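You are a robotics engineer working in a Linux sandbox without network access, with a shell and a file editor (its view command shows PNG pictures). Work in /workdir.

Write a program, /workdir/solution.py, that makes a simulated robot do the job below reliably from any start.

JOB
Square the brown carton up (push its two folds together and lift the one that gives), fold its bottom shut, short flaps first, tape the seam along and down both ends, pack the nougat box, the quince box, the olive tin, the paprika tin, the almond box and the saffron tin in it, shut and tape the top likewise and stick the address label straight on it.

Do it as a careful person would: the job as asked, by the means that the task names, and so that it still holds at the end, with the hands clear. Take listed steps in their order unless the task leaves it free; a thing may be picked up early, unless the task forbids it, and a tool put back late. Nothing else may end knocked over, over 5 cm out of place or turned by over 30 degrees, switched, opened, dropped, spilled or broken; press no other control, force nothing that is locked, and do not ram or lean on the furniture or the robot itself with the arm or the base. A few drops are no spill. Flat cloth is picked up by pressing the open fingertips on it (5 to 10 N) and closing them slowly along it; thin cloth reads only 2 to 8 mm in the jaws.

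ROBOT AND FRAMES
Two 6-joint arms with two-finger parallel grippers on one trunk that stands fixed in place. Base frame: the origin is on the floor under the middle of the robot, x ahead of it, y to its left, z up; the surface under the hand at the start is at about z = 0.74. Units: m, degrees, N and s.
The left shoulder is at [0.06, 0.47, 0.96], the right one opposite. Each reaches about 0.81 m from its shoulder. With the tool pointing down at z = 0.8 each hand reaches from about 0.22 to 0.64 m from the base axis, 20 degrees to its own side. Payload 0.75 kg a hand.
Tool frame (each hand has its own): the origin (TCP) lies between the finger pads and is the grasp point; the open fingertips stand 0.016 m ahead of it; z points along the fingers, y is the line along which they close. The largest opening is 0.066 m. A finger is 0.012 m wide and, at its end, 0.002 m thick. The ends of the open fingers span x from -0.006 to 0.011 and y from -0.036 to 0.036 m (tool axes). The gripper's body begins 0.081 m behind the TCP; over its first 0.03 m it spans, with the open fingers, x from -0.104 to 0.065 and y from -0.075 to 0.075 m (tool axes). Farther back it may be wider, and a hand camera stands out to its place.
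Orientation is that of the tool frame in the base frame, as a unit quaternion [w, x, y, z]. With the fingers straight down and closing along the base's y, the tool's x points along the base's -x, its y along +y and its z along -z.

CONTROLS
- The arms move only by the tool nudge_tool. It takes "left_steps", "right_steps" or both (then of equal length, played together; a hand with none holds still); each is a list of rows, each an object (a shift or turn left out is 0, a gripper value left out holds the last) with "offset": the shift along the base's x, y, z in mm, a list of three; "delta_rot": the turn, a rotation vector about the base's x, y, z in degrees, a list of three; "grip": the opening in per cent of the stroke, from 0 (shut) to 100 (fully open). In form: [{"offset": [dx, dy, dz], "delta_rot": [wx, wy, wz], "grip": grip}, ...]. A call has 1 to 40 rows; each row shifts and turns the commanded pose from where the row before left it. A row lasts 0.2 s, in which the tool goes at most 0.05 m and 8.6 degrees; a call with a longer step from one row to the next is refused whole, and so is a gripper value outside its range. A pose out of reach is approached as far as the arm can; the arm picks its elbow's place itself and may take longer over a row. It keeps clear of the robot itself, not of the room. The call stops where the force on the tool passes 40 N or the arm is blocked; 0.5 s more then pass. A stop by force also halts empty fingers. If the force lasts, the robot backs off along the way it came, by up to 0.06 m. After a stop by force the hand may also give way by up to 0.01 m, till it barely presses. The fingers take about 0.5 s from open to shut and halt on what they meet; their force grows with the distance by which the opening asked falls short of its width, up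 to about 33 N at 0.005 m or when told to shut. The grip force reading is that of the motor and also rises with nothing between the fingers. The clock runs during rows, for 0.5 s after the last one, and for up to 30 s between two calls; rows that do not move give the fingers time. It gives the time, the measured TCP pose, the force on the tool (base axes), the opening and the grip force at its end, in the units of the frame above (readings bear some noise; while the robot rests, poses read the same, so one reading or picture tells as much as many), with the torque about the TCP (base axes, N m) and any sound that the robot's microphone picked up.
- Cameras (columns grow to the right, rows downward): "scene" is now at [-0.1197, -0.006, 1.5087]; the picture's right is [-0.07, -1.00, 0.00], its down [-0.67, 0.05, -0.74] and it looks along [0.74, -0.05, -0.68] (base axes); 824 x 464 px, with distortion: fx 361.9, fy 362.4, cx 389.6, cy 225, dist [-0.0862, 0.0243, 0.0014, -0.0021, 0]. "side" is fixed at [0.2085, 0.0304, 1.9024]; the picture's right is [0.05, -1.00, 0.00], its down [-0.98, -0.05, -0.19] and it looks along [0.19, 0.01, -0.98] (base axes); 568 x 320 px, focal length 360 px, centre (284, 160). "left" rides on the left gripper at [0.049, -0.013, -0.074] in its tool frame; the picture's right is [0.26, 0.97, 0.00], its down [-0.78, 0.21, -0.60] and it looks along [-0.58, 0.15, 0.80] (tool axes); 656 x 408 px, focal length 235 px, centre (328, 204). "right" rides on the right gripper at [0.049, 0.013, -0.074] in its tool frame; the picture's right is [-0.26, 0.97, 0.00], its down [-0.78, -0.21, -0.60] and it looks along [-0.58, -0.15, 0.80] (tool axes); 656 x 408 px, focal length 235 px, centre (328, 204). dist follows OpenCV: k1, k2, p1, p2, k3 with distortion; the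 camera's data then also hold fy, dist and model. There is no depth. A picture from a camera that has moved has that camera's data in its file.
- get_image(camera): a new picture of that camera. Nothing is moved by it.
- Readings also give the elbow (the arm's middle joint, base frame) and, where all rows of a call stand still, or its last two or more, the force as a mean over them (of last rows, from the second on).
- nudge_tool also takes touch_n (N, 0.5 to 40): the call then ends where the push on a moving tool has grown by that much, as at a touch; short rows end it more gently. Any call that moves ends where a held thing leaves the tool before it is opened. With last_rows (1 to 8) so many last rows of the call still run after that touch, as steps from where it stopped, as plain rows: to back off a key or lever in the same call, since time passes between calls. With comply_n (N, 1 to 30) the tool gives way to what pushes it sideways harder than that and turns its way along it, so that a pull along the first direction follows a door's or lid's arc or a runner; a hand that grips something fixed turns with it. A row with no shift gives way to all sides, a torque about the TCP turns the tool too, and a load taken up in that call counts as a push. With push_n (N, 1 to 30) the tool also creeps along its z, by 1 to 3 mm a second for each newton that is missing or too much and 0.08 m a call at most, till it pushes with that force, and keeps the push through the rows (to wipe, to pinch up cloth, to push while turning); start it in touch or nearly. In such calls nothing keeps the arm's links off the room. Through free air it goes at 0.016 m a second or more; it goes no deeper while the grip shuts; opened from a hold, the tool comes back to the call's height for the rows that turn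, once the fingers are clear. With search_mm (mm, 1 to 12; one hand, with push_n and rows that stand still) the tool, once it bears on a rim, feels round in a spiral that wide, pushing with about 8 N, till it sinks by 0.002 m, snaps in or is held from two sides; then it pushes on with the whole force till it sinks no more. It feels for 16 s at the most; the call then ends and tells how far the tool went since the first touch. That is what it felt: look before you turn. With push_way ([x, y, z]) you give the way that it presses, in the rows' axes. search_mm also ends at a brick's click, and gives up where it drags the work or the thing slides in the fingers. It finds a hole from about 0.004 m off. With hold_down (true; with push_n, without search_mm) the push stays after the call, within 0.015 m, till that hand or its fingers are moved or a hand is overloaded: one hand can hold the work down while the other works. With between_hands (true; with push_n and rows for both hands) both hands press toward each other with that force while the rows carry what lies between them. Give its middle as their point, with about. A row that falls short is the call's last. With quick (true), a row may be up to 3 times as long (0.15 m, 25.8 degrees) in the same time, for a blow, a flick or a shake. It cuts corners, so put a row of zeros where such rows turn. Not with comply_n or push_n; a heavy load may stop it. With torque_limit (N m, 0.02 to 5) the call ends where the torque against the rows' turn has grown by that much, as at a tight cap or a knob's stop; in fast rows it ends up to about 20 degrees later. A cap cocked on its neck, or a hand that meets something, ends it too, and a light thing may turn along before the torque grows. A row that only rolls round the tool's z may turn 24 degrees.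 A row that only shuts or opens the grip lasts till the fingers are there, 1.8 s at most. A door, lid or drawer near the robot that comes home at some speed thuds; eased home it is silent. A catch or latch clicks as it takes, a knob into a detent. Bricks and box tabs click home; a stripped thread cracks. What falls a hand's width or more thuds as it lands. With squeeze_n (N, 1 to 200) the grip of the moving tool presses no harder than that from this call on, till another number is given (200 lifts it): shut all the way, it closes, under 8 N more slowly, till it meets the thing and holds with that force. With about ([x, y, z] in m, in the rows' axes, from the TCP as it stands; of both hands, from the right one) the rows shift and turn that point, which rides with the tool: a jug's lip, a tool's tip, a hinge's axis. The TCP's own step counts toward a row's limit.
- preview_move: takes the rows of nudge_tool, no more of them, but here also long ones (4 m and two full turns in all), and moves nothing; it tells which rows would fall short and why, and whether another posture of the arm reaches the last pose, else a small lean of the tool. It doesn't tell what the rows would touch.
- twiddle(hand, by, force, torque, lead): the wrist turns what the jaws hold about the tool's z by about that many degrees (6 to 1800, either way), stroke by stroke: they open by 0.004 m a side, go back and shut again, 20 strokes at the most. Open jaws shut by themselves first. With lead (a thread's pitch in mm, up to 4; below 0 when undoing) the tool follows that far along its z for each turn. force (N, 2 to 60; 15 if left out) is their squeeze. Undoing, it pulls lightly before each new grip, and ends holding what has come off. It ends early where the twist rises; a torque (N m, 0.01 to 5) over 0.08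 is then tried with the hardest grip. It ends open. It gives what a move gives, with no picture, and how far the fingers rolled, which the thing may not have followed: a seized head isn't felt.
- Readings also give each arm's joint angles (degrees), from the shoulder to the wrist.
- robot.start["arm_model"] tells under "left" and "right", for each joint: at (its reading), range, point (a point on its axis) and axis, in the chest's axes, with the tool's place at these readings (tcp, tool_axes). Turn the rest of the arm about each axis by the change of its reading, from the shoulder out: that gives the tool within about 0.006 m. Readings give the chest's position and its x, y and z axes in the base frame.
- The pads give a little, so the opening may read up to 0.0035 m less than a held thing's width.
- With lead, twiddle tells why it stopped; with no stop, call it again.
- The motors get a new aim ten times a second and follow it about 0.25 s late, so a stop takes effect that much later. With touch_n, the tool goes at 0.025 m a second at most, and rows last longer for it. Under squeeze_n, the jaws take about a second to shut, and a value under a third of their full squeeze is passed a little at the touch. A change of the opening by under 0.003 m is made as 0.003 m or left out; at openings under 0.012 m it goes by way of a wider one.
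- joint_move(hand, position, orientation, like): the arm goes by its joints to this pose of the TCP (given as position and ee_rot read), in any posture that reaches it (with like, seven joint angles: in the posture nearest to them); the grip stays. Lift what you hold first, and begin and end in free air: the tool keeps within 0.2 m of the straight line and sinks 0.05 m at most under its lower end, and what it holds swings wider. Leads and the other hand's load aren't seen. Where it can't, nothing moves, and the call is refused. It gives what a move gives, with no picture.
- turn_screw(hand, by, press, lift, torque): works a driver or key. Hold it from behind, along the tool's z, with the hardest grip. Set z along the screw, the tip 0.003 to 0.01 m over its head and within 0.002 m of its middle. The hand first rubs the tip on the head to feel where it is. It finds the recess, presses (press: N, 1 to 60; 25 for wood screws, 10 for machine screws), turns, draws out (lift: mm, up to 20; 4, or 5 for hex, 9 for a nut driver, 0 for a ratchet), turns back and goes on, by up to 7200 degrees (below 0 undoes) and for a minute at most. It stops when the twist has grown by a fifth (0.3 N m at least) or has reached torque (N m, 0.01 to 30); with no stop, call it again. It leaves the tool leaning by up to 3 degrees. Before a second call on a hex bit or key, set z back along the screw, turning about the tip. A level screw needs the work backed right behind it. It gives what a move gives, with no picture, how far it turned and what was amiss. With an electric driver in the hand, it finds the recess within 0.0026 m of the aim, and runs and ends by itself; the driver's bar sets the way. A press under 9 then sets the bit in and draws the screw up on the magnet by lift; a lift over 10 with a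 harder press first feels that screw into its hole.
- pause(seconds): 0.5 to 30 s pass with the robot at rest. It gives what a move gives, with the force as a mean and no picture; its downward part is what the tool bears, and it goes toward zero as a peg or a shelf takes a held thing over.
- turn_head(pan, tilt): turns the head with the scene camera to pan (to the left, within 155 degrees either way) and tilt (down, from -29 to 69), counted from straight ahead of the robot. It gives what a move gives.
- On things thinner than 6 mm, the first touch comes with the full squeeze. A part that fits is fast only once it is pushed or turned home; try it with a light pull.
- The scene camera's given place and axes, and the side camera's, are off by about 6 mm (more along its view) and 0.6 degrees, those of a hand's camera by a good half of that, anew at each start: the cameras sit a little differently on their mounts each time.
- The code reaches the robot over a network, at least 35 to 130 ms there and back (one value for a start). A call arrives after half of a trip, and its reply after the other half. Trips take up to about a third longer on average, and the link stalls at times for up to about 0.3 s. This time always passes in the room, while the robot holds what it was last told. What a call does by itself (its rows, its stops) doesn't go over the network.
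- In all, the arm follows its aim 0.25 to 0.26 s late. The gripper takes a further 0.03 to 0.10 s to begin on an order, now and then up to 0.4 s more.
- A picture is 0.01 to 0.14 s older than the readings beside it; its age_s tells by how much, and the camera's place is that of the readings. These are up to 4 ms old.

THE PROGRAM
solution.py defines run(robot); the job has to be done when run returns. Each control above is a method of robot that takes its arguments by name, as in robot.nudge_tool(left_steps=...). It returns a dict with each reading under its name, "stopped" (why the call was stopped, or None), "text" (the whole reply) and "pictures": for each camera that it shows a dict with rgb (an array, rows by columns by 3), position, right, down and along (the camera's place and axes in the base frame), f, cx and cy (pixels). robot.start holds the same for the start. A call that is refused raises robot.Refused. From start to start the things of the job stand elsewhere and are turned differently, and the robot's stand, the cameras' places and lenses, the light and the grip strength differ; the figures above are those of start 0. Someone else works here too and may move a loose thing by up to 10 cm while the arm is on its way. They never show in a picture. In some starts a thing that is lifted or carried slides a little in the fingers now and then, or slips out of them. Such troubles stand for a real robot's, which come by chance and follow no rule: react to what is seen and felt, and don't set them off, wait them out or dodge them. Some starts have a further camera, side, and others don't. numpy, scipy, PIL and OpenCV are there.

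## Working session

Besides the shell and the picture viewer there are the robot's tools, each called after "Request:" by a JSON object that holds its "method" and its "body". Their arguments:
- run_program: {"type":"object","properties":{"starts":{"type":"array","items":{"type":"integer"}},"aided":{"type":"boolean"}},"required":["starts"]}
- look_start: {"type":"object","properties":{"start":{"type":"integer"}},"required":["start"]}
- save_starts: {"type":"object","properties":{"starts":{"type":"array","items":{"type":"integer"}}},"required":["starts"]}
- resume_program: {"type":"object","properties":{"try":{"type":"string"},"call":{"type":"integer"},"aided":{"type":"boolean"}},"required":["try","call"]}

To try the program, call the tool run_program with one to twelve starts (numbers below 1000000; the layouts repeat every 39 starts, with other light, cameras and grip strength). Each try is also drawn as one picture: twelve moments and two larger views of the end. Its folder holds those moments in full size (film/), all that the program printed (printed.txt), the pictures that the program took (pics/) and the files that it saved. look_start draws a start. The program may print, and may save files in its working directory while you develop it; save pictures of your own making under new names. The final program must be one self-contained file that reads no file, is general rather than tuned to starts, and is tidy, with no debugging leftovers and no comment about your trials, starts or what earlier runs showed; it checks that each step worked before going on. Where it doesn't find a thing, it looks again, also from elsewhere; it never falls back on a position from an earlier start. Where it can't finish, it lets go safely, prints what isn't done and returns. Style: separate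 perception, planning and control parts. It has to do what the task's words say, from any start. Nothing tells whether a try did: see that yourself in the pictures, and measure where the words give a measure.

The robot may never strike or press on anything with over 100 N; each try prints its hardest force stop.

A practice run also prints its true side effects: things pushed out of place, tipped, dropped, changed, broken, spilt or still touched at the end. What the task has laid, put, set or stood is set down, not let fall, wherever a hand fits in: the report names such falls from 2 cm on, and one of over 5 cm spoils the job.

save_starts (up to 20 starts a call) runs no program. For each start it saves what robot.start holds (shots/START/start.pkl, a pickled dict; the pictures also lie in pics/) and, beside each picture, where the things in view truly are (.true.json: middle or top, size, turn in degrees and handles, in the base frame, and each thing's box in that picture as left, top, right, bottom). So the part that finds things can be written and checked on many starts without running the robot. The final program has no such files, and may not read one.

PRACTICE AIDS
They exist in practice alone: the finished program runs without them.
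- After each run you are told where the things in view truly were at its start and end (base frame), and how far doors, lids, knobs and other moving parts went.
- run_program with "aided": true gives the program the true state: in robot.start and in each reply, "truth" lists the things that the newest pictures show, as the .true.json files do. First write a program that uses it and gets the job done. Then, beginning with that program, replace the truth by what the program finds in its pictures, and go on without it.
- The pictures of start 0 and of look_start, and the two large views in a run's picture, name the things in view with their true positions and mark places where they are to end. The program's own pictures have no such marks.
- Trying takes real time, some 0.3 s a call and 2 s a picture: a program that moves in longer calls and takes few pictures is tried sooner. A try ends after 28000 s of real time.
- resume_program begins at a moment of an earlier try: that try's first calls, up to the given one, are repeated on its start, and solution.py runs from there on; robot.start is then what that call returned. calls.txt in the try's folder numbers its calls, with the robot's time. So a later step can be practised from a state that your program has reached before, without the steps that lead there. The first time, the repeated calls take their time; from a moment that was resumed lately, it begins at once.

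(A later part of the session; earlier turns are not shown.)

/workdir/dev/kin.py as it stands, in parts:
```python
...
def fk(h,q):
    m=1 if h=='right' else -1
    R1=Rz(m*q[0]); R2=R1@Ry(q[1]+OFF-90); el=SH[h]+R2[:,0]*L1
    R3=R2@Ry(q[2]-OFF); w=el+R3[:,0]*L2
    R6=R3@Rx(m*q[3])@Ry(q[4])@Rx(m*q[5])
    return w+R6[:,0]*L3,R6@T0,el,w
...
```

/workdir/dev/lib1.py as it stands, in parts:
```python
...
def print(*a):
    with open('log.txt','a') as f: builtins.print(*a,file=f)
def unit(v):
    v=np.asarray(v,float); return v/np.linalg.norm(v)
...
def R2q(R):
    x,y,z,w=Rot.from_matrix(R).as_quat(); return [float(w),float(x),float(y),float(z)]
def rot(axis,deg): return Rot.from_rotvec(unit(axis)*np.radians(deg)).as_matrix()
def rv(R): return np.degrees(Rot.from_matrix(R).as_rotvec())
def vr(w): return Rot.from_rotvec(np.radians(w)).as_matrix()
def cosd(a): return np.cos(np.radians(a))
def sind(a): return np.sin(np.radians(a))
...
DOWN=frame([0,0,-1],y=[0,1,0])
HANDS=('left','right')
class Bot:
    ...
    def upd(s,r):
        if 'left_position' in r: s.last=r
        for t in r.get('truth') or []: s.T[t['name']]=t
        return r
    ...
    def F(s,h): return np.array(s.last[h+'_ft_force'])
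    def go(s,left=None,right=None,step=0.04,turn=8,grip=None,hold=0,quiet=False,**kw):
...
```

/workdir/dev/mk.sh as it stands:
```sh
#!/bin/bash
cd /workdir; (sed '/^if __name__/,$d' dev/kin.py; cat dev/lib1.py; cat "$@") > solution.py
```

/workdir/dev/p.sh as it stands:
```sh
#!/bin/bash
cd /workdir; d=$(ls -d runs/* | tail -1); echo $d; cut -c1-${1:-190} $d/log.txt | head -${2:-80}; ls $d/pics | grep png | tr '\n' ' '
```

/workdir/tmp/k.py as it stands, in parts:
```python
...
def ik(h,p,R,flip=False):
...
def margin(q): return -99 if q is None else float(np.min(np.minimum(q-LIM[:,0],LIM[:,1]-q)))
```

```bash
cd /workdir && dev/p.sh
```

```text
runs/014_start17
   carton ([0.392, 0.137, 0.742], -91.0, 0) lbf:0 ltf:0 lw:2 rbf:0 rtf:0 rw:2
l:[394, 268, 760] F[-3, 2, 5] r:[387, -117, 820] F[0, 0, -2]
   carton ([0.392, 0.137, 0.742], -91.0, 0) bw:178 lbf:0 ltf:0 lw:2 rbf:0 rtf:0 rw:2
l:[395, 268, 760] F[-5, 4, 8] r:[388, -107, 827] F[-2, -1, -1] None
   carton ([0.392, 0.137, 0.742], -91.0, 0) bw:178 lbf:0 ltf:0 lw:2 rbf:0 rtf:0 rw:2
l:[395, 267, 760] F[-8, 9, 11] r:[389, -99, 829] F[-3, -2, 1] None
   carton ([0.392, 0.137, 0.742], -91.0, 0) bw:178 lbf:0 ltf:0 lw:2 rbf:0 rtf:0 rw:2
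l:[393, 253, 760] F[-2, 2, 1] r:[389, -90, 828] F[-3, -2, 1] None
   carton ([0.392, 0.137, 0.742], -91.0, 0) bw:178 lbf:0 ltf:0 lw:2 rbf:0 rtf:0 rw:2
l:[393, 248, 760] F[-2, 3, 1] r:[390, -83, 827] F[-2, -2, 1] None
   carton ([0.391, 0.134, 0.742], -90.0, 0) bw:178 lbf:0 ltf:0 lw:2 rbf:0 rtf:0 rw:2
l:[393, 242, 760] F[-3, 2, 3] r:[390, -73, 825] F[-3, -2, 0] None
   carton ([0.39, 0.129, 0.742], -89.0, 0) bw:178 lbf:0 ltf:0 lw:2 rbf:0 rtf:0 rw:2
l:[394, 236, 760] F[-3, 2, 1] r:[390, -66, 824] F[-1, -3, 0] None
   carton ([0.39, 0.122, 0.742], -89.0, 0) bw:178 lbf:0 ltf:0 lw:2 rbf:0 rtf:0 rw:2
l:[394, 231, 761] F[-2, 2, 1] r:[392, -58, 823] F[-2, -3, 1] None
   carton ([0.39, 0.118, 0.742], -89.0, 0) btf:0 bw:178 lbf:0 ltf:0 lw:2 rtf:0 rw:2
l:[394, 225, 761] F[-2, 1, 1] r:[392, -50, 822] F[-2, -3, 1] None
   carton ([0.39, 0.111, 0.742], -89.0, 0) btf:0 bw:178 lbf:0 ltf:0 lw:2 rtf:0 rw:2
l:[394, 218, 760] F[-2, 2, 1] r:[392, -42, 820] F[-3, -3, 1] None
   carton ([0.39, 0.104, 0.742], -89.0, 0) btf:0 bw:178 lbf:0 ltf:0 lw:2 rtf:0 rw:2
026_side.png 036_side.png 037_right.png 039_side.png 041_side.png 043_side.png 045_side.png 048_side.png 050_side.png 052_side.png 054_side.png 056_side.png 057_scene.png 058_left.png 059_right.png 
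```

```bash
cd /workdir && cat > tmp/e.py <<'EOF'
def run(robot):
    b=Bot(robot); rng=np.random.default_rng(1); D=[]
    for h,s in (('left',1),('right',-1)):
        p=np.array([0.33,s*0.3,1.0]); b.upd(robot.joint_move(hand=h,position=p.tolist(),orientation=R2q(DOWN))); b.cmd[h]=(p,DOWN)
    def rec(r): D.append({h:(b.cmd[h],r[h+'_joint angles'],r[h+'_position'],r[h+'_ee_rot'],r[h+'_ft_force']) for h in HANDS}|{'stop':r['stopped'],'t':r['time_s']})
    rec(b.last)
    def ok(h,p,R):
        for f in np.linspace(0,1,8):
            pp=b.cmd[h][0]*(1-f)+p*f; RR=vr(rv(R@b.cmd[h][1].T)*f)@b.cmd[h][1]; q=ik(h,pp,RR)
            if margin(q)<8 or q[4]<25: return False
        return True
    for i in range(130):
        T={}
        for h,s in (('left',1),('right',-1)):
            while True:
                if i%5==0:
                    p=np.array([rng.uniform(0.28,0.46),s*rng.uniform(0.16,0.36),rng.uniform(0.89,1.0)]); a=rng.uniform(0,360)
                    R=rot([cosd(a),sind(a),0],rng.uniform(0,30))@rot(Z,rng.uniform(-80,80))@DOWN
                else:
                    m=rng.choice([0.003,0.007,0.015,0.03]); p=b.cmd[h][0]+unit(rng.normal(size=3))*m; R=vr(rng.normal(size=3)*rng.choice([0.001,2]))@b.cmd[h][1]
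                    if p[2]<0.88 or s*p[1]<0.15 or p[0]>0.47: continue
                if ok(h,p,R): break
            T[h]=(p,R)
        rec(b.go(**T,quiet=True))
        if i%10==9: rec(b.upd(robot.pause(seconds=1)))
    pickle.dump(D,open('fric.pkl','wb'))
EOF
dev/mk.sh tmp/e.py
```

```text
(no output)
```

Request:
{"method": "run_program", "body": {"starts": [17,3]}}

```text
start 17: the program ran to its end; ended at 174 s after 145 calls; force stops 0; side effects: none; picture: runs/015_start17/film.png
truly, at the start (base frame, m): brown carton middle [0.406, 0.068, 0.742], turned -90.0 degrees; nougat box middle [0.415, 0.449, 0.762], turned 79.0 degrees; brown carton inside top [0.363, 0.068, 0.813], turned -90.0 degrees; quince box middle [0.484, 0.383, 0.767], turned 79.0 degrees; olive tin middle [0.503, 0.485, 0.765], turned 79.0 degrees; paprika tin middle [0.56, 0.358, 0.77], turned 79.0 degrees; almond box middle [0.582, 0.469, 0.768], turned 79.0 degrees; saffron tin middle [0.634, 0.401, 0.762], turned 79.0 degrees; address label middle [0.437, -0.415, 0.815], turned -90.0 degrees; brown carton back bottom flap middle [0.322, -0.072, 0.751], turned to 0.0 degrees (shut 90.0, open 0.0); brown carton front bottom flap middle [0.322, 0.068, 0.742], turned to 0.0 degrees (shut 90.0, open 0.0); brown carton left bottom flap middle [0.326, 0.103, 0.748], turned to 0.0 degrees (shut 90.0, open 0.0); brown carton back wall middle [0.405, -0.072, 0.751], turned to 178.0 degrees (shut 90.0, open 0.0); brown carton left wall middle [0.406, 0.103, 0.748], turned to 2.0 degrees (shut 90.0, open 0.0); goods board middle [0.513, 0.43, 0.745], turned 79.0 degrees; brown carton back top flap middle [0.489, -0.072, 0.751], turned to 0.0 degrees (shut 90.0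, open 0.0)
truly, at the end (base frame, m): brown carton middle [0.406, 0.068, 0.742], turned -90.0 degrees; nougat box middle [0.415, 0.449, 0.762], turned 79.0 degrees; brown carton inside top [0.363, 0.068, 0.813], turned -90.0 degrees; quince box middle [0.484, 0.383, 0.767], turned 79.0 degrees; olive tin middle [0.503, 0.485, 0.765], turned 79.0 degrees; paprika tin middle [0.56, 0.358, 0.77], turned 79.0 degrees; almond box middle [0.582, 0.469, 0.768], turned 79.0 degrees; saffron tin middle [0.634, 0.401, 0.762], turned 79.0 degrees; address label middle [0.437, -0.415, 0.815], turned -90.0 degrees; green tape gun middle [0.424, -0.265, 0.769], turned 0.0 degrees; brown carton left bottom flap middle [0.326, 0.103, 0.748], turned to 0.0 degrees (shut 90.0, open 0.0); brown carton left wall middle [0.406, 0.103, 0.748], turned to 2.0 degrees (shut 90.0, open 0.0); brown carton front bottom flap middle [0.322, 0.068, 0.742], turned to 0.0 degrees (shut 90.0, open 0.0); label feeder middle [0.475, -0.415, 0.777], turned -90.0 degrees; brown carton left top flap middle [0.485, 0.103, 0.748], turned to 0.0 degrees (shut 90.0, open 0.0); brown carton right wall middle [0.405, -0.107, 0.744], turned to 2.0 degrees (shut 90.0, open 0.0)
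truly, parts that move: brown carton back bottom flap turns from 90 (shut) to 0 (open) degrees: 0 at the start, 0 to 0 on the way, 0 at the end; brown carton front bottom flap turns from 90 (shut) to 0 (open) degrees: 0 at the start, 0 to 0 on the way, 0 at the end; brown carton left bottom flap turns from 90 (shut) to 0 (open) degrees: 0 at the start, 0 to 0 on the way, 0 at the end; brown carton back wall turns from 90 (shut) to 0 (open) degrees: 178 at the start, 178 to 178 on the way, 178 at the end; brown carton left wall turns from 90 (shut) to 0 (open) degrees: 2 at the start, 2 to 2 on the way, 2 at the end; brown carton back top flap turns from 90 (shut) to 0 (open) degrees: 0 at the start, 0 to 0 on the way, 0 at the end; brown carton front top flap turns from 90 (shut) to 0 (open) degrees: 0 at the start, 0 to 0 on the way, 0 at the end; brown carton left top flap turns from 90 (shut) to 0 (open) degrees: 0 at the start, 0 to 0 on the way, 0 at the end

start 3: the program ran to its end; ended at 179 s after 145 calls; force stops 0; side effects: none; picture: runs/015_start3/film.png
truly, at the start (base frame, m): brown carton middle [0.348, -0.019, 0.742], turned -118.0 degrees; nougat box middle [0.568, 0.365, 0.762], turned -76.0 degrees; brown carton inside top [0.311, 0.001, 0.813], turned -118.0 degrees; quince box middle [0.478, 0.396, 0.767], turned -76.0 degrees; olive tin middle [0.503, 0.295, 0.765], turned -76.0 degrees; paprika tin middle [0.398, 0.386, 0.77], turned -76.0 degrees; almond box middle [0.425, 0.276, 0.768], turned -76.0 degrees; saffron tin middle [0.35, 0.316, 0.762], turned -76.0 degrees; address label middle [0.33, -0.521, 0.815], turned -75.0 degrees; goods board middle [0.471, 0.341, 0.745], turned -76.0 degrees; brown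 carton left wall middle [0.364, 0.012, 0.748], turned to 2.0 degrees (shut 90.0, open 0.0); brown carton left top flap middle [0.435, -0.026, 0.748], turned to 0.0 degrees (shut 90.0, open 0.0); brown carton front top flap middle [0.421, -0.059, 0.742], turned to 0.0 degrees (shut 90.0, open 0.0); brown carton back wall middle [0.281, -0.142, 0.751], turned to 178.0 degrees (shut 90.0, open 0.0); brown carton left bottom flap middle [0.294, 0.05, 0.748], turned to 0.0 degrees (shut 90.0, open 0.0); brown carton front bottom flap middle [0.274, 0.021, 0.742], turned to 0.0 degrees (shut 90.0, open 0.0)
truly, at the end (base frame, m): brown carton middle [0.348, -0.019, 0.742], turned -118.0 degrees; nougat box middle [0.568, 0.365, 0.762], turned -76.0 degrees; brown carton inside top [0.311, 0.001, 0.813], turned -118.0 degrees; quince box middle [0.478, 0.396, 0.767], turned -76.0 degrees; olive tin middle [0.503, 0.295, 0.765], turned -76.0 degrees; paprika tin middle [0.398, 0.386, 0.77], turned -76.0 degrees; almond box middle [0.425, 0.276, 0.768], turned -76.0 degrees; saffron tin middle [0.35, 0.316, 0.762], turned -76.0 degrees; address label middle [0.33, -0.521, 0.815], turned -75.0 degrees; green tape gun middle [0.376, -0.317, 0.769], turned 12.0 degrees; goods board middle [0.471, 0.341, 0.745], turned -76.0 degrees; brown carton back top flap middle [0.355, -0.182, 0.751], turned to 0.0 degrees (shut 90.0, open 0.0); brown carton left bottom flap middle [0.294, 0.05, 0.748], turned to 0.0 degrees (shut 90.0, open 0.0); brown carton back wall middle [0.281, -0.142, 0.751], turned to 178.0 degrees (shut 90.0, open 0.0); brown carton front top flap middle [0.421, -0.059, 0.742], turned to 0.0 degrees (shut 90.0, open 0.0); brown carton left wall middle [0.364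, 0.012, 0.748], turned to 2.0 degrees (shut 90.0, open 0.0)
truly, parts that move: brown carton left wall turns from 90 (shut) to 0 (open) degrees: 2 at the start, 2 to 2 on the way, 2 at the end; brown carton left top flap turns from 90 (shut) to 0 (open) degrees: 0 at the start, 0 to 0 on the way, 0 at the end; brown carton front top flap turns from 90 (shut) to 0 (open) degrees: 0 at the start, 0 to 0 on the way, 0 at the end; brown carton back wall turns from 90 (shut) to 0 (open) degrees: 178 at the start, 178 to 178 on the way, 178 at the end; brown carton left bottom flap turns from 90 (shut) to 0 (open) degrees: 0 at the start, 0 to 0 on the way, 0 at the end; brown carton front bottom flap turns from 90 (shut) to 0 (open) degrees: 0 at the start, 0 to 0 on the way, 0 at the end; brown carton back top flap turns from 90 (shut) to 0 (open) degrees: 0 at the start, 0 to 0 on the way, 0 at the end; brown carton back bottom flap turns from 90 (shut) to 0 (open) degrees: 0 at the start, 0 to 0 on the way, 0 at the end
```

```bash
cd /workdir && cat > tmp/f.py <<'EOF'
import sys; sys.path.insert(0,'dev')
from kin import *
import pickle, cv2
np.set_printoptions(precision=2,suppress=True,linewidth=200)
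W=np.full((4*220,6*260,3),255,np.uint8); row=0
for run in ('015_start17','015_start3'):
  D=pickle.load(open(f'runs/{run}/fric.pkl','rb'))
  for h in ('left','right'):
    qc=np.array([ik(h,*d[h][0]) for d in D]); qm=np.array([np.delete(d[h][1],2) for d in D])
    e=qm-qc; dq=np.r_[np.zeros((1,6)),qc[1:]-qm[:-1]]; mv=np.r_[np.zeros((1,6)),qm[1:]-qm[:-1]]
    print(run,h,[d['stop'] for d in D if d['stop']][:2])
    for j in range(6):
        up=mv[:,j]>0.3; dn=mv[:,j]<-0.3
        print('  j',j,'up %.2f+-%.2f dn %.2f+-%.2f'%(e[up,j].mean(),e[up,j].std(),e[dn,j].mean(),e[dn,j].std()))
        for x,y in zip(dq[:,j],e[:,j]):
            cv2.circle(W,(int(j*260+130+np.sign(x)*np.sqrt(abs(x))*22),int(row*220+110-y*45)),2,(0,0,200),-1)
        cv2.line(W,(j*260,row*220+110),(j*260+255,row*220+110),(0,0,0)); cv2.line(W,(j*260+130,row*220),(j*260+130,row*220+215),(0,0,0))
    row+=1
cv2.imwrite('tmp/a.png',W)
EOF
python3 tmp/f.py
```

```text
015_start17 left []
  j 0 up -0.44+-0.20 dn 0.08+-0.23
  j 1 up 0.03+-0.29 dn 1.18+-0.44
  j 2 up 0.18+-0.48 dn 1.28+-0.40
  j 3 up -0.32+-0.24 dn 0.14+-0.32
  j 4 up -0.18+-0.32 dn 0.15+-0.37
  j 5 up -0.48+-0.25 dn 0.30+-0.31
015_start17 right []
  j 0 up -0.21+-0.14 dn 0.22+-0.21
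  j 1 up -0.01+-0.38 dn 1.06+-0.42
  j 2 up -0.03+-0.28 dn 0.95+-0.27
  j 3 up -0.27+-0.21 dn 0.13+-0.30
  j 4 up 0.03+-0.24 dn 0.51+-0.25
  j 5 up -0.49+-0.25 dn 0.31+-0.26
015_start3 left []
  j 0 up -0.44+-0.24 dn 0.14+-0.20
  j 1 up 0.03+-0.28 dn 1.23+-0.43
  j 2 up 0.24+-0.41 dn 1.25+-0.32
  j 3 up -0.35+-0.23 dn 0.11+-0.29
  j 4 up -0.18+-0.26 dn 0.10+-0.32
  j 5 up -0.38+-0.24 dn 0.25+-0.29
015_start3 right []
  j 0 up -0.22+-0.14 dn 0.17+-0.18
  j 1 up 0.02+-0.34 dn 1.02+-0.47
  j 2 up -0.02+-0.30 dn 1.07+-0.29
  j 3 up -0.32+-0.25 dn 0.18+-0.32
  j 4 up 0.09+-0.26 dn 0.43+-0.25
  j 5 up -0.51+-0.32 dn 0.27+-0.28
```

View /workdir/tmp/a.png

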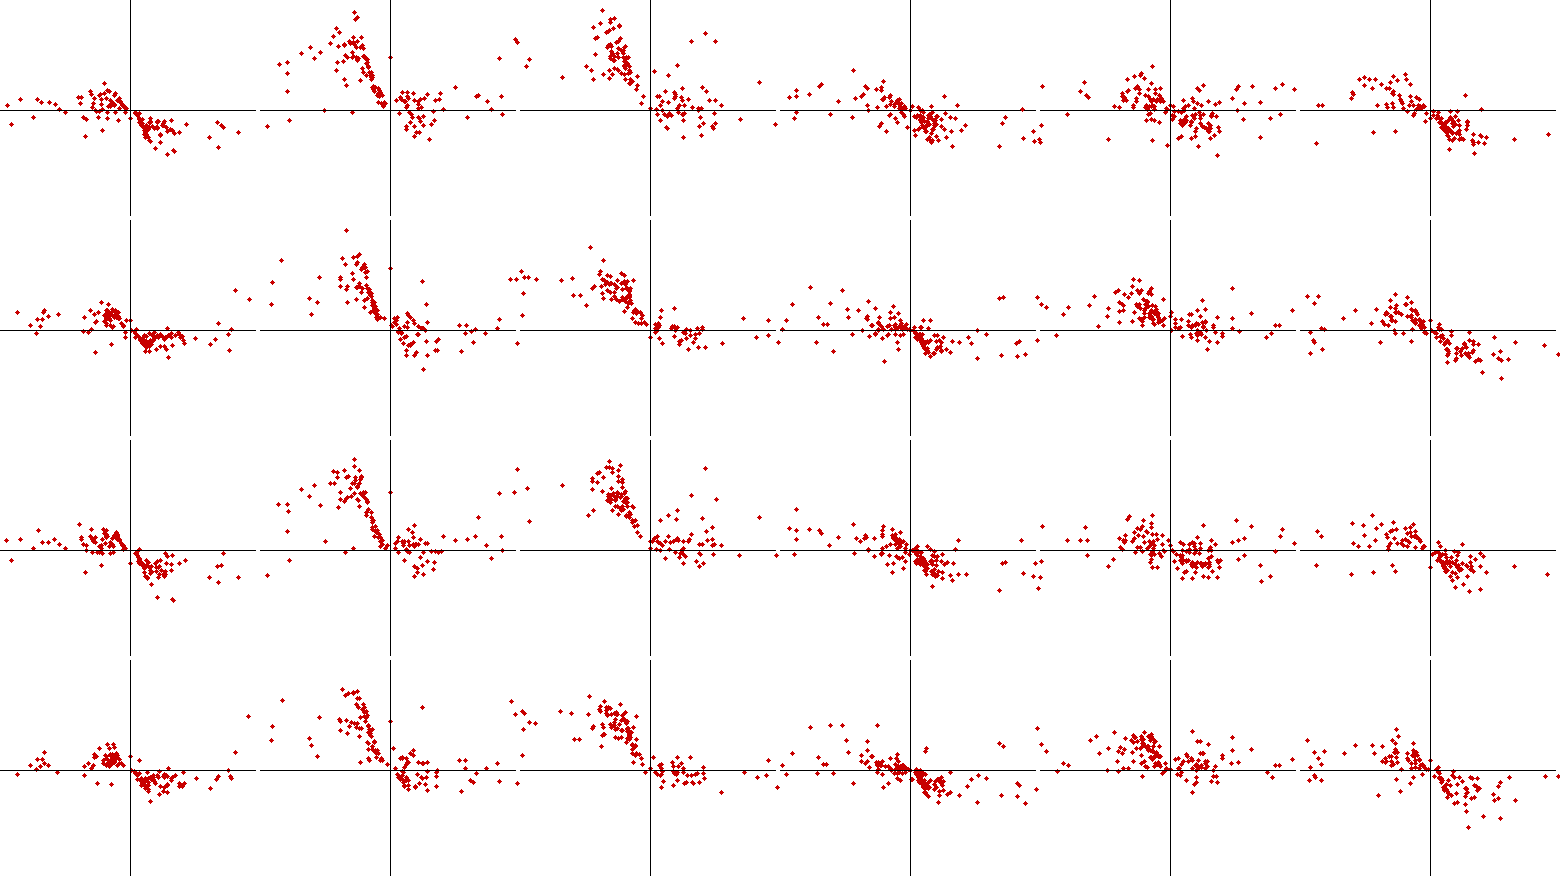

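```bash
cd /workdir && cat > tmp/f.py <<'EOF'
import sys; sys.path.insert(0,'dev')
from kin import *
import pickle, cv2
from scipy.optimize import least_squares
np.set_printoptions(precision=2,suppress=True,linewidth=200)
def vr(w): return Rot.from_rotvec(np.radians(w)).as_matrix()
def rv(R): return np.degrees(Rot.from_matrix(R).as_rotvec())
def levers(h,q):
    # d(height of elbow, wrist, hand)/dq per rad
    def hs(q):
        p,R,e,w=fk(h,q); return np.array([e[2],w[2],(w+R[:,2]*0.1)[2],(w+R[:,0]*0.1)[2]-w[2]])
    return np.array([(hs(q+np.eye(6)[j]*0.01)-hs(q))/np.radians(0.01) for j in range(6)])
for run in ('015_start17','015_start3'):
  D=pickle.load(open(f'runs/{run}/fric.pkl','rb'))
  for h in ('left','right'):
    qm=np.array([np.delete(d[h][1],2) for d in D]); LV=np.array([levers(h,q) for q in qm])
    print(run,h,'first',qm[0]-ik(h,*D[0][h][0]), 'pause change',np.abs(np.array([qm[i]-qm[i-1] for i in range(1,len(D)) if D[i][h][0] is D[i-1][h][0]])).mean(0))
    def res(x,full=False):
        dR=vr(x[3:6]); 
        qc=np.array([ik(h,d[h][0][0]+x[:3]/1000,d[h][0][1]@dR) for d in D])
        pre=[]
        for i,d in enumerate(D):
            a=D[max(i-1,0)][h][0]; b=d[h][0]
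            pre.append(ik(h,b[0]*.85+a[0]*.15+x[:3]/1000,vr(rv(a[1]@b[1].T)*.15)@b[1]@dR))
        pre=np.array(pre); g=np.zeros_like(qc); 
        g[:,1]=-(x[12]*LV[:,1,0]+x[13]*LV[:,1,2]); g[:,2]=-x[14]*LV[:,2,2]; g[:,3]=-x[15]*LV[:,3,2]; g[:,4]=-x[16]*LV[:,4,2]
        dd=x[6:12]+x[17]*np.abs(g)
        q=np.r_[qm[:1],qm[:-1]]
        for c in (pre,qc): q=np.clip(q,c+g-dd,c+g+dd)
        if full: return q
        return (q-qm)[1:].ravel()
    r=least_squares(res,np.r_[np.zeros(6),np.ones(6)*.3,np.ones(5),0],diff_step=None,x_scale=1,loss='soft_l1',f_scale=0.2,max_nfev=15)
    x=r.x; q=res(x,True); print('  off',x[:6],'band',x[6:12],'sag',x[12:17],x[17].round(2),'\n  rms',(q-qm).std(0),'mm',np.std([fk(h,a)[0]-fk(h,b)[0] for a,b in zip(q,qm)],0)*1000)
EOF
time python3 tmp/f.py
```

```text
015_start17 left first [-0.2   1.17  0.02  0.    0.11 -0.2 ] pause change [0.02 0.08 0.15 0.12 0.12 0.04]
  off [ 0.38  1.93 -0.   -0.24 -0.03 -0.03] band [0.28 0.28 0.36 0.18 0.17 0.42] sag [2.71 1.29 2.01 5.58 2.89] 0.47 
  rms [0.17 0.18 0.29 0.19 0.23 0.25] mm [1.02 1.32 0.87]
015_start17 right first [ 0.2   1.37 -0.18  0.    0.31  0.2 ] pause change [0.02 0.06 0.09 0.06 0.03 0.08]
  off [-0.14 -0.33  2.26  0.05 -0.11 -0.11] band [0.26 0.37 0.3  0.16 0.2  0.4 ] sag [1.9  1.63 2.18 5.65 3.72] 0.37 
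  rms [0.12 0.19 0.2  0.15 0.19 0.19] mm [0.95 0.89 1.03]
015_start3 left first [-0.3   1.27  0.02  0.    0.11 -0.4 ] pause change [0.02 0.05 0.14 0.08 0.07 0.05]
  off [ 0.31  1.56 -0.23 -0.24 -0.04 -0.01] band [0.31 0.33 0.31 0.2  0.14 0.34] sag [1.72 1.51 2.15 4.17 3.72] 0.43 
  rms [0.17 0.17 0.22 0.19 0.19 0.23] mm [0.97 1.29 0.94]
015_start3 right first [0.3  1.07 0.02 0.   0.01 0.2 ] pause change [0.01 0.07 0.08 0.05 0.09 0.06]
  off [-0.94 -1.26  2.2   0.07 -0.06 -0.09] band [0.24 0.04 0.34 0.16 0.16 0.38] sag [1.27 2.26 1.43 5.83 1.07] 0.61 
  rms [0.12 0.2  0.2  0.15 0.21 0.22] mm [0.89 0.84 1.17]
real	0m14.435s
user	0m17.765s
sys	0m0.080s
```

```bash
cd /workdir && cat > tmp/f2.py <<'EOF'
exec(open('tmp/f.py').read().split("for run in")[0])
def jac(h,q):
    p,R,_,_=fk(h,q); J=np.zeros((6,6))
    for j in range(6):
        p2,R2,_,_=fk(h,q+np.eye(6)[j]*0.01); J[:3,j]=(p2-p)/np.radians(0.01); J[3:,j]=rv(R2@R.T)/0.01
    return J
for run in ('015_start17','015_start3'):
  D=pickle.load(open(f'runs/{run}/fric.pkl','rb'))
  for h in ('left','right'):
    qm=np.array([ik(h,np.array(d[h][2]),Rot.from_quat(np.roll(d[h][3],-1)).as_matrix()) for d in D]); LV=np.array([levers(h,q) for q in qm]); F=np.array([d[h][4] for d in D])
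    JI=np.array([np.linalg.inv(jac(h,q)).T for q in qm])
    def res(x):
        dR=vr(x[3:6]); qc=np.array([ik(h,d[h][0][0]+x[:3]/1000,d[h][0][1]@dR) for d in D])
        t=x[6:12]*np.radians(qm-qc)
        t[:,1]+=x[12]*LV[:,1,0]+x[13]*LV[:,1,2]; t[:,2]+=x[14]*LV[:,2,2]; t[:,3]+=x[15]*LV[:,3,2]; t[:,4]+=x[16]*LV[:,4,2]
        return (np.einsum('nij,nj->ni',JI,t)[:,:3]-F).ravel()
    r=least_squares(res,np.r_[np.zeros(6),np.ones(6)*50,np.zeros(5)],loss='soft_l1',max_nfev=25)
    print(run,h,'off',r.x[:6],'kp',r.x[6:12],'g',r.x[12:],'rms',res(r.x).reshape(-1,3).std(0),F.std(0))
EOF
python3 tmp/f2.py
```

```text
015_start17 left off [ 1.19  2.53 -2.18 -0.47  0.01  1.71] kp [ 6.62 41.27 33.92  8.35 -8.25  0.12] g [ 3.8  -0.47  1.17  1.9  -3.5 ] rms [1.12 0.87 0.58] [2.43 1.87 0.81]
015_start17 right off [ 0.81 -1.26  3.63  0.31 -0.11  1.06] kp [ 8.84 37.15 38.72  0.99 -5.1   2.57] g [ 1.37  0.6   2.02  3.64 -1.85] rms [0.95 0.83 0.63] [2.24 1.68 0.94]
015_start3 left off [ 1.71  2.57 -1.92 -0.47 -0.26 -0.44] kp [ 8.16 39.8  37.7   0.7  -3.1   2.19] g [ 4.43 -0.73  1.09 -2.13  0.82] rms [1.01 0.83 0.58] [2.37 1.93 0.76]
015_start3 right off [ 0.38 -1.02  1.99  0.17 -0.13 -0.53] kp [ 11.8   32.03  37.23  18.1  -10.43  -0.95] g [ 1.74  0.27  1.45  4.08 -2.2 ] rms [0.95 0.93 0.58] [2.27 1.8  0.85]
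```

```bash
cd /workdir && cat dev/camfit.py && cat > tmp/e.py <<'EOF'
def run(robot):
    b=Bot(robot); rng=np.random.default_rng(2); D=[]
    for h,s in (('left',1),('right',-1)):
        p=np.array([0.33,s*0.3,1.0]); b.upd(robot.joint_move(hand=h,position=p.tolist(),orientation=R2q(DOWN))); b.cmd[h]=(p,DOWN)
    def ok(h,p,R):
        for f in np.linspace(0,1,8):
            pp=b.cmd[h][0]*(1-f)+p*f; RR=vr(rv(R@b.cmd[h][1].T)*f)@b.cmd[h][1]; q=ik(h,pp,RR)
            if margin(q)<5 or q[4]<20: return False
        return True
    for h,s in (('left',1),('right',-1)):
        for i in range(36):
            while True:
                p=np.array([rng.uniform(0.26,0.46),s*rng.uniform(-0.1,0.36),rng.uniform(0.86,1.0)]); a=rng.uniform(0,360)
                R=rot([cosd(a),sind(a),0],rng.uniform(0,35))@rot(Z,rng.uniform(-120,120))@DOWN
                d=R@np.array([-0.58,0.15*s,0.8]); c=p+R@[0.049,0,-0.074]; g=c+d*(0.75-c[2])/min(d[2],-0.1)
                if np.hypot(g[0]-0.42,g[1]-0.1)<0.22 and ok(h,p,R): break
            r=b.go(**{h:(p,R)},quiet=True); r=robot.get_image(camera=h)
            D.append(dict(h=h,cmd=b.cmd[h],q=r[h+'_joint angles'],p=r[h+'_position'],rot=r[h+'_ee_rot'],truth=r['truth'],cam={k:v for k,v in r['pictures'][h].items() if k!='rgb'}))
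        b.go(**{h:(np.array([0.33,s*0.36,1.0]),DOWN)},quiet=True)
    pickle.dump(D,open('cal.pkl','wb'))
EOF
dev/mk.sh tmp/e.py
```

```text
import numpy as np, json, pickle, itertools
from scipy.spatial.transform import Rotation as Rot
from scipy.optimize import least_squares
np.set_printoptions(precision=2,suppress=True,linewidth=200)
def corners(t):
    a=np.radians(t['yaw']); R=np.array([[np.cos(a),-np.sin(a),0],[np.sin(a),np.cos(a),0],[0,0,1]])
    return np.array([np.array(t['centre'])+R@(np.array(s)*t['size'])/2 for s in itertools.product([-1,1],repeat=3)])
def proj(c,P,dr=np.zeros(3),dp=np.zeros(3)):
    R=Rot.from_rotvec(np.radians(dr)).as_matrix()@np.c_[c['right'],c['down'],c['along']]
    X=(P-np.array(c['position'])-dp)@R; x=X[:,:2]/X[:,2:]
    if 'dist' in c:
        k1,k2,p1,p2,k3=c['dist']; r2=(x**2).sum(1,keepdims=True); a,b=x[:,:1],x[:,1:]
        x=x*(1+k1*r2+k2*r2**2)+np.c_[2*p1*a*b+p2*(r2+2*a*a),p1*(r2+2*b*b)+2*p2*a*b]
    return x*[c['f'],c.get('fy',c['f'])]+[c['cx'],c['cy']]
if __name__=='__main__':
  for cam in ('left','scene'):
    for s in range(0,39,2):
        c=json.load(open(f'shots/{s}/pics/000_{cam}.json')); T=json.load(open(f'shots/{s}/pics/000_{cam}.true.json'))['things']
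        W,H=(656,408) if cam=='left' else (824,464)
        T=[t for t in T if 'box' in t and 'size' in t and t['box'][0]>0 and t['box'][1]>0 and t['box'][2]<W and t['box'][3]<H and 'carton' not in t['name']]
        if len(T)<3: continue
        def res(x):
            o=[]
            for t in T:
                u=proj(c,corners(t),x[:3],x[3:]/1000); o+=list(np.r_[u.min(0),u.max(0)]-t['box'])
            return np.r_[o,x[3:]/30]
        r=least_squares(res,np.zeros(6),loss='soft_l1'); print(cam,s,len(T),r.x,np.sqrt(np.mean(r.fun**2)).round(2),np.sqrt(np.mean(res(np.zeros(6))**2)).round(2))
```

Request:
{"method": "run_program", "body": {"starts": [17,3,5], "aided": true}}

```text
start 17: the program crashed; ended at 6 s after 4 calls; force stops 0; side effects: none; picture: runs/016_start17/film.png
truly, at the start (base frame, m): brown carton middle [0.406, 0.068, 0.742], turned -90.0 degrees; nougat box middle [0.415, 0.449, 0.762], turned 79.0 degrees; brown carton inside top [0.363, 0.068, 0.813], turned -90.0 degrees; quince box middle [0.484, 0.383, 0.767], turned 79.0 degrees; olive tin middle [0.503, 0.485, 0.765], turned 79.0 degrees; paprika tin middle [0.56, 0.358, 0.77], turned 79.0 degrees; almond box middle [0.582, 0.469, 0.768], turned 79.0 degrees; saffron tin middle [0.634, 0.401, 0.762], turned 79.0 degrees; address label middle [0.437, -0.415, 0.815], turned -90.0 degrees; brown carton back bottom flap middle [0.322, -0.072, 0.751], turned to 0.0 degrees (shut 90.0, open 0.0); brown carton front bottom flap middle [0.322, 0.068, 0.742], turned to 0.0 degrees (shut 90.0, open 0.0); brown carton left bottom flap middle [0.326, 0.103, 0.748], turned to 0.0 degrees (shut 90.0, open 0.0); brown carton back wall middle [0.405, -0.072, 0.751],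 turned to 178.0 degrees (shut 90.0, open 0.0); brown carton left wall middle [0.406, 0.103, 0.748], turned to 2.0 degrees (shut 90.0, open 0.0); goods board middle [0.513, 0.43, 0.745], turned 79.0 degrees; brown carton back top flap middle [0.489, -0.072, 0.751], turned to 0.0 degrees (shut 90.0, open 0.0)
truly, at the end (base frame, m): nougat box middle [0.415, 0.449, 0.762], turned 79.0 degrees; brown carton inside top [0.363, 0.068, 0.813], turned -90.0 degrees; quince box middle [0.484, 0.383, 0.767], turned 79.0 degrees; olive tin middle [0.503, 0.485, 0.765], turned 79.0 degrees; paprika tin middle [0.56, 0.358, 0.77], turned 79.0 degrees; almond box middle [0.582, 0.469, 0.768], turned 79.0 degrees; saffron tin middle [0.634, 0.401, 0.762], turned 79.0 degrees; address label middle [0.437, -0.415, 0.815], turned -90.0 degrees; brown carton back bottom flap middle [0.322, -0.072, 0.751], turned to 0.0 degrees (shut 90.0, open 0.0); brown carton back wall middle [0.405, -0.072, 0.751], turned to 178.0 degrees (shut 90.0, open 0.0); brown carton front bottom flap middle [0.322, 0.068, 0.742], turned to 0.0 degrees (shut 90.0, open 0.0); brown carton right bottom flap middle [0.326, -0.107, 0.744], turned to -0.0 degrees (shut 90.0, open 0.0); brown carton left bottom flap middle [0.326, 0.103, 0.748], turned to 0.0 degrees (shut 90.0, open 0.0); brown carton right wall middle [0.405, -0.107, 0.744], turned to 2.0 degrees (shut 90.0, open 0.0); brown carton left wall middle [0.406, 0.103, 0.748], turned to 2.0 degrees (shut 90.0, open 0.0); brown carton back top flap middle [0.489, -0.072, 0.751], turned to 0.0 degrees (shut 90.0, open 0.0)
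truly, parts that move: brown carton back bottom flap turns from 90 (shut) to 0 (open) degrees: 0 at the start, 0 to 0 on the way, 0 at the end; brown carton front bottom flap turns from 90 (shut) to 0 (open) degrees: 0 at the start, 0 to 0 on the way, 0 at the end; brown carton left bottom flap turns from 90 (shut) to 0 (open) degrees: 0 at the start, 0 to 0 on the way, 0 at the end; brown carton back wall turns from 90 (shut) to 0 (open) degrees: 178 at the start, 178 to 178 on the way, 178 at the end; brown carton left wall turns from 90 (shut) to 0 (open) degrees: 2 at the start, 2 to 2 on the way, 2 at the end; brown carton back top flap turns from 90 (shut) to 0 (open) degrees: 0 at the start, 0 to 0 on the way, 0 at the end; brown carton front top flap turns from 90 (shut) to 0 (open) degrees: 0 at the start, 0 to 0 on the way, 0 at the end; brown carton left top flap turns from 90 (shut) to 0 (open) degrees: 0 at the start, 0 to 0 on the way, 0 at the end
Traceback (most recent call last):
  File "solution.py", line 131, in run
    D.append(dict(h=h,cmd=b.cmd[h],q=r[h+'_joint angles'],p=r[h+'_position'],rot=r[h+'_ee_rot'],truth=r['truth'],cam={k:v for k,v in r['pictures'][h].items() if k!='rgb'}))
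                                     ~^^^^^^^^^^^^^^^^^^^
KeyError: 'left_joint angles'

start 3: the program crashed; ended at 6 s after 4 calls; force stops 0; side effects: none; picture: runs/016_start3/film.png
truly, at the start (base frame, m): brown carton middle [0.348, -0.019, 0.742], turned -118.0 degrees; nougat box middle [0.568, 0.365, 0.762], turned -76.0 degrees; brown carton inside top [0.311, 0.001, 0.813], turned -118.0 degrees; quince box middle [0.478, 0.396, 0.767], turned -76.0 degrees; olive tin middle [0.503, 0.295, 0.765], turned -76.0 degrees; paprika tin middle [0.398, 0.386, 0.77], turned -76.0 degrees; almond box middle [0.425, 0.276, 0.768], turned -76.0 degrees; saffron tin middle [0.35, 0.316, 0.762], turned -76.0 degrees; address label middle [0.33, -0.521, 0.815], turned -75.0 degrees; goods board middle [0.471, 0.341, 0.745], turned -76.0 degrees; brown carton left wall middle [0.364, 0.012, 0.748], turned to 2.0 degrees (shut 90.0, open 0.0); brown carton left top flap middle [0.435, -0.026, 0.748], turned to 0.0 degrees (shut 90.0, open 0.0); brown carton front top flap middle [0.421, -0.059, 0.742], turned to 0.0 degrees (shut 90.0, open 0.0); brown carton back wall middle [0.281, -0.142, 0.751], turned to 178.0 degrees (shut 90.0, open 0.0); brown carton left bottom flap middle [0.294, 0.05, 0.748], turned to 0.0 degrees (shut 90.0, open 0.0); brown carton front bottom flap middle [0.274, 0.021, 0.742], turned to 0.0 degrees (shut 90.0, open 0.0)
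truly, at the end (base frame, m): nougat box middle [0.568, 0.365, 0.762], turned -76.0 degrees; brown carton inside top [0.311, 0.001, 0.813], turned -118.0 degrees; quince box middle [0.478, 0.396, 0.767], turned -76.0 degrees; olive tin middle [0.503, 0.295, 0.765], turned -76.0 degrees; paprika tin middle [0.398, 0.386, 0.77], turned -76.0 degrees; almond box middle [0.425, 0.276, 0.768], turned -76.0 degrees; saffron tin middle [0.35, 0.316, 0.762], turned -76.0 degrees; address label middle [0.33, -0.521, 0.815], turned -75.0 degrees; brown carton left wall middle [0.364, 0.012, 0.748], turned to 2.0 degrees (shut 90.0, open 0.0); brown carton left bottom flap middle [0.294, 0.05, 0.748], turned to 0.0 degrees (shut 90.0, open 0.0); brown carton front bottom flap middle [0.274, 0.021, 0.742], turned to 0.0 degrees (shut 90.0, open 0.0); brown carton left top flap middle [0.435, -0.026, 0.748], turned to 0.0 degrees (shut 90.0, open 0.0); brown carton front top flap middle [0.421, -0.059, 0.742], turned to 0.0 degrees (shut 90.0, open 0.0); brown carton back wall middle [0.281, -0.142, 0.751], turned to 178.0 degrees (shut 90.0, open 0.0); brown carton back bottom flap middle [0.207, -0.102, 0.751], turned to 0.0 degrees (shut 90.0, open 0.0); brown carton back top flap middle [0.355, -0.182, 0.751], turned to 0.0 degrees (shut 90.0, open 0.0)
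truly, parts that move: brown carton left wall turns from 90 (shut) to 0 (open) degrees: 2 at the start, 2 to 2 on the way, 2 at the end; brown carton left top flap turns from 90 (shut) to 0 (open) degrees: 0 at the start, 0 to 0 on the way, 0 at the end; brown carton front top flap turns from 90 (shut) to 0 (open) degrees: 0 at the start, 0 to 0 on the way, 0 at the end; brown carton back wall turns from 90 (shut) to 0 (open) degrees: 178 at the start, 178 to 178 on the way, 178 at the end; brown carton left bottom flap turns from 90 (shut) to 0 (open) degrees: 0 at the start, 0 to 0 on the way, 0 at the end; brown carton front bottom flap turns from 90 (shut) to 0 (open) degrees: 0 at the start, 0 to 0 on the way, 0 at the end; brown carton back top flap turns from 90 (shut) to 0 (open) degrees: 0 at the start, 0 to 0 on the way, 0 at the end; brown carton back bottom flap turns from 90 (shut) to 0 (open) degrees: 0 at the start, 0 to 0 on the way, 0 at the end
Traceback (most recent call last):
  File "solution.py", line 131, in run
    D.append(dict(h=h,cmd=b.cmd[h],q=r[h+'_joint angles'],p=r[h+'_position'],rot=r[h+'_ee_rot'],truth=r['truth'],cam={k:v for k,v in r['pictures'][h].items() if k!='rgb'}))
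                                     ~^^^^^^^^^^^^^^^^^^^
KeyError: 'left_joint angles'

start 5: the program crashed; ended at 6 s after 4 calls; force stops 0; side effects: none; picture: runs/016_start5/film.png
truly, at the start (base frame, m): brown carton middle [0.439, 0.016, 0.742], turned -106.0 degrees; nougat box middle [0.361, 0.262, 0.762], turned 131.0 degrees; brown carton inside top [0.399, 0.028, 0.813], turned -106.0 degrees; quince box middle [0.455, 0.276, 0.767], turned 131.0 degrees; olive tin middle [0.387, 0.354, 0.765], turned 131.0 degrees; paprika tin middle [0.522, 0.321, 0.77], turned 131.0 degrees; almond box middle [0.447, 0.407, 0.768], turned 131.0 degrees; saffron tin middle [0.533, 0.406, 0.762], turned 131.0 degrees; address label middle [0.38, -0.476, 0.815], turned -87.0 degrees; brown carton back bottom flap middle [0.32, -0.095, 0.751], turned to 0.0 degrees (shut 90.0, open 0.0); brown carton back wall middle [0.401, -0.118, 0.751], turned to 178.0 degrees (shut 90.0, open 0.0); brown carton front bottom flap middle [0.359, 0.039, 0.742], turned to 0.0 degrees (shut 90.0, open 0.0); brown carton left bottom flap middle [0.372, 0.072, 0.748], turned to 0.0 degrees (shut 90.0, open 0.0); brown carton back top flap middle [0.481, -0.141, 0.751], turned to 0.0 degrees (shut 90.0, open 0.0); brown carton left wall middle [0.449, 0.05, 0.748], turned to 2.0 degrees (shut 90.0, open 0.0); brown carton front top flap middle [0.52, -0.007, 0.742], turned to 0.0 degrees (shut 90.0, open 0.0)
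truly, at the end (base frame, m): nougat box middle [0.361, 0.262, 0.762], turned 131.0 degrees; brown carton inside top [0.399, 0.028, 0.813], turned -106.0 degrees; quince box middle [0.455, 0.276, 0.767], turned 131.0 degrees; olive tin middle [0.387, 0.354, 0.765], turned 131.0 degrees; paprika tin middle [0.522, 0.321, 0.77], turned 131.0 degrees; almond box middle [0.447, 0.407, 0.768], turned 131.0 degrees; saffron tin middle [0.533, 0.406, 0.762], turned 131.0 degrees; address label middle [0.38, -0.476, 0.815], turned -87.0 degrees; brown carton front bottom flap middle [0.359, 0.039, 0.742], turned to 0.0 degrees (shut 90.0, open 0.0); brown carton back bottom flap middle [0.32, -0.095, 0.751], turned to 0.0 degrees (shut 90.0, open 0.0); brown carton left bottom flap middle [0.372, 0.072, 0.748], turned to 0.0 degrees (shut 90.0, open 0.0); brown carton back wall middle [0.401, -0.118, 0.751], turned to 178.0 degrees (shut 90.0, open 0.0); brown carton left wall middle [0.449, 0.05, 0.748], turned to 2.0 degrees (shut 90.0, open 0.0); brown carton right bottom flap middle [0.314, -0.13, 0.744], turned to -0.0 degrees (shut 90.0, open 0.0); brown carton right wall middle [0.391, -0.152, 0.744], turned to 2.0 degrees (shut 90.0, open 0.0); brown carton front top flap middle [0.52, -0.007, 0.742], turned to 0.0 degrees (shut 90.0, open 0.0)
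truly, parts that move: brown carton back bottom flap turns from 90 (shut) to 0 (open) degrees: 0 at the start, 0 to 0 on the way, 0 at the end; brown carton back wall turns from 90 (shut) to 0 (open) degrees: 178 at the start, 178 to 178 on the way, 178 at the end; brown carton front bottom flap turns from 90 (shut) to 0 (open) degrees: 0 at the start, 0 to 0 on the way, 0 at the end; brown carton left bottom flap turns from 90 (shut) to 0 (open) degrees: 0 at the start, 0 to 0 on the way, 0 at the end; brown carton back top flap turns from 90 (shut) to 0 (open) degrees: 0 at the start, 0 to 0 on the way, 0 at the end; brown carton left wall turns from 90 (shut) to 0 (open) degrees: 2 at the start, 2 to 2 on the way, 2 at the end; brown carton front top flap turns from 90 (shut) to 0 (open) degrees: 0 at the start, 0 to 0 on the way, 0 at the end; brown carton left top flap turns from 90 (shut) to 0 (open) degrees: 0 at the start, 0 to 0 on the way, 0 at the end
Traceback (most recent call last):
  File "solution.py", line 131, in run
    D.append(dict(h=h,cmd=b.cmd[h],q=r[h+'_joint angles'],p=r[h+'_position'],rot=r[h+'_ee_rot'],truth=r['truth'],cam={k:v for k,v in r['pictures'][h].items() if k!='rgb'}))
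                                     ~^^^^^^^^^^^^^^^^^^^
KeyError: 'left_joint angles'
```

```bash
cd /workdir && sed -i "s/r=b.go(\*\*{h:(p,R)},quiet=True); r=robot.get_image(camera=h)/r=b.go(**{h:(p,R)},quiet=True,hold=1); g=robot.get_image(camera=h)/; s/truth=r\['truth'\],cam={k:v for k,v in r\['pictures'\]/truth=g['truth'],cam={k:v for k,v in g['pictures']/" tmp/e.py && dev/mk.sh tmp/e.py && grep -n "get_image\|truth" tmp/e.py | cut -c1-220
```

```text
17:            r=b.go(**{h:(p,R)},quiet=True,hold=1); g=robot.get_image(camera=h)
18:            D.append(dict(h=h,cmd=b.cmd[h],q=r[h+'_joint angles'],p=r[h+'_position'],rot=r[h+'_ee_rot'],truth=g['truth'],cam={k:v for k,v in g['pictures'][h].items() if k!='rgb'}))
```

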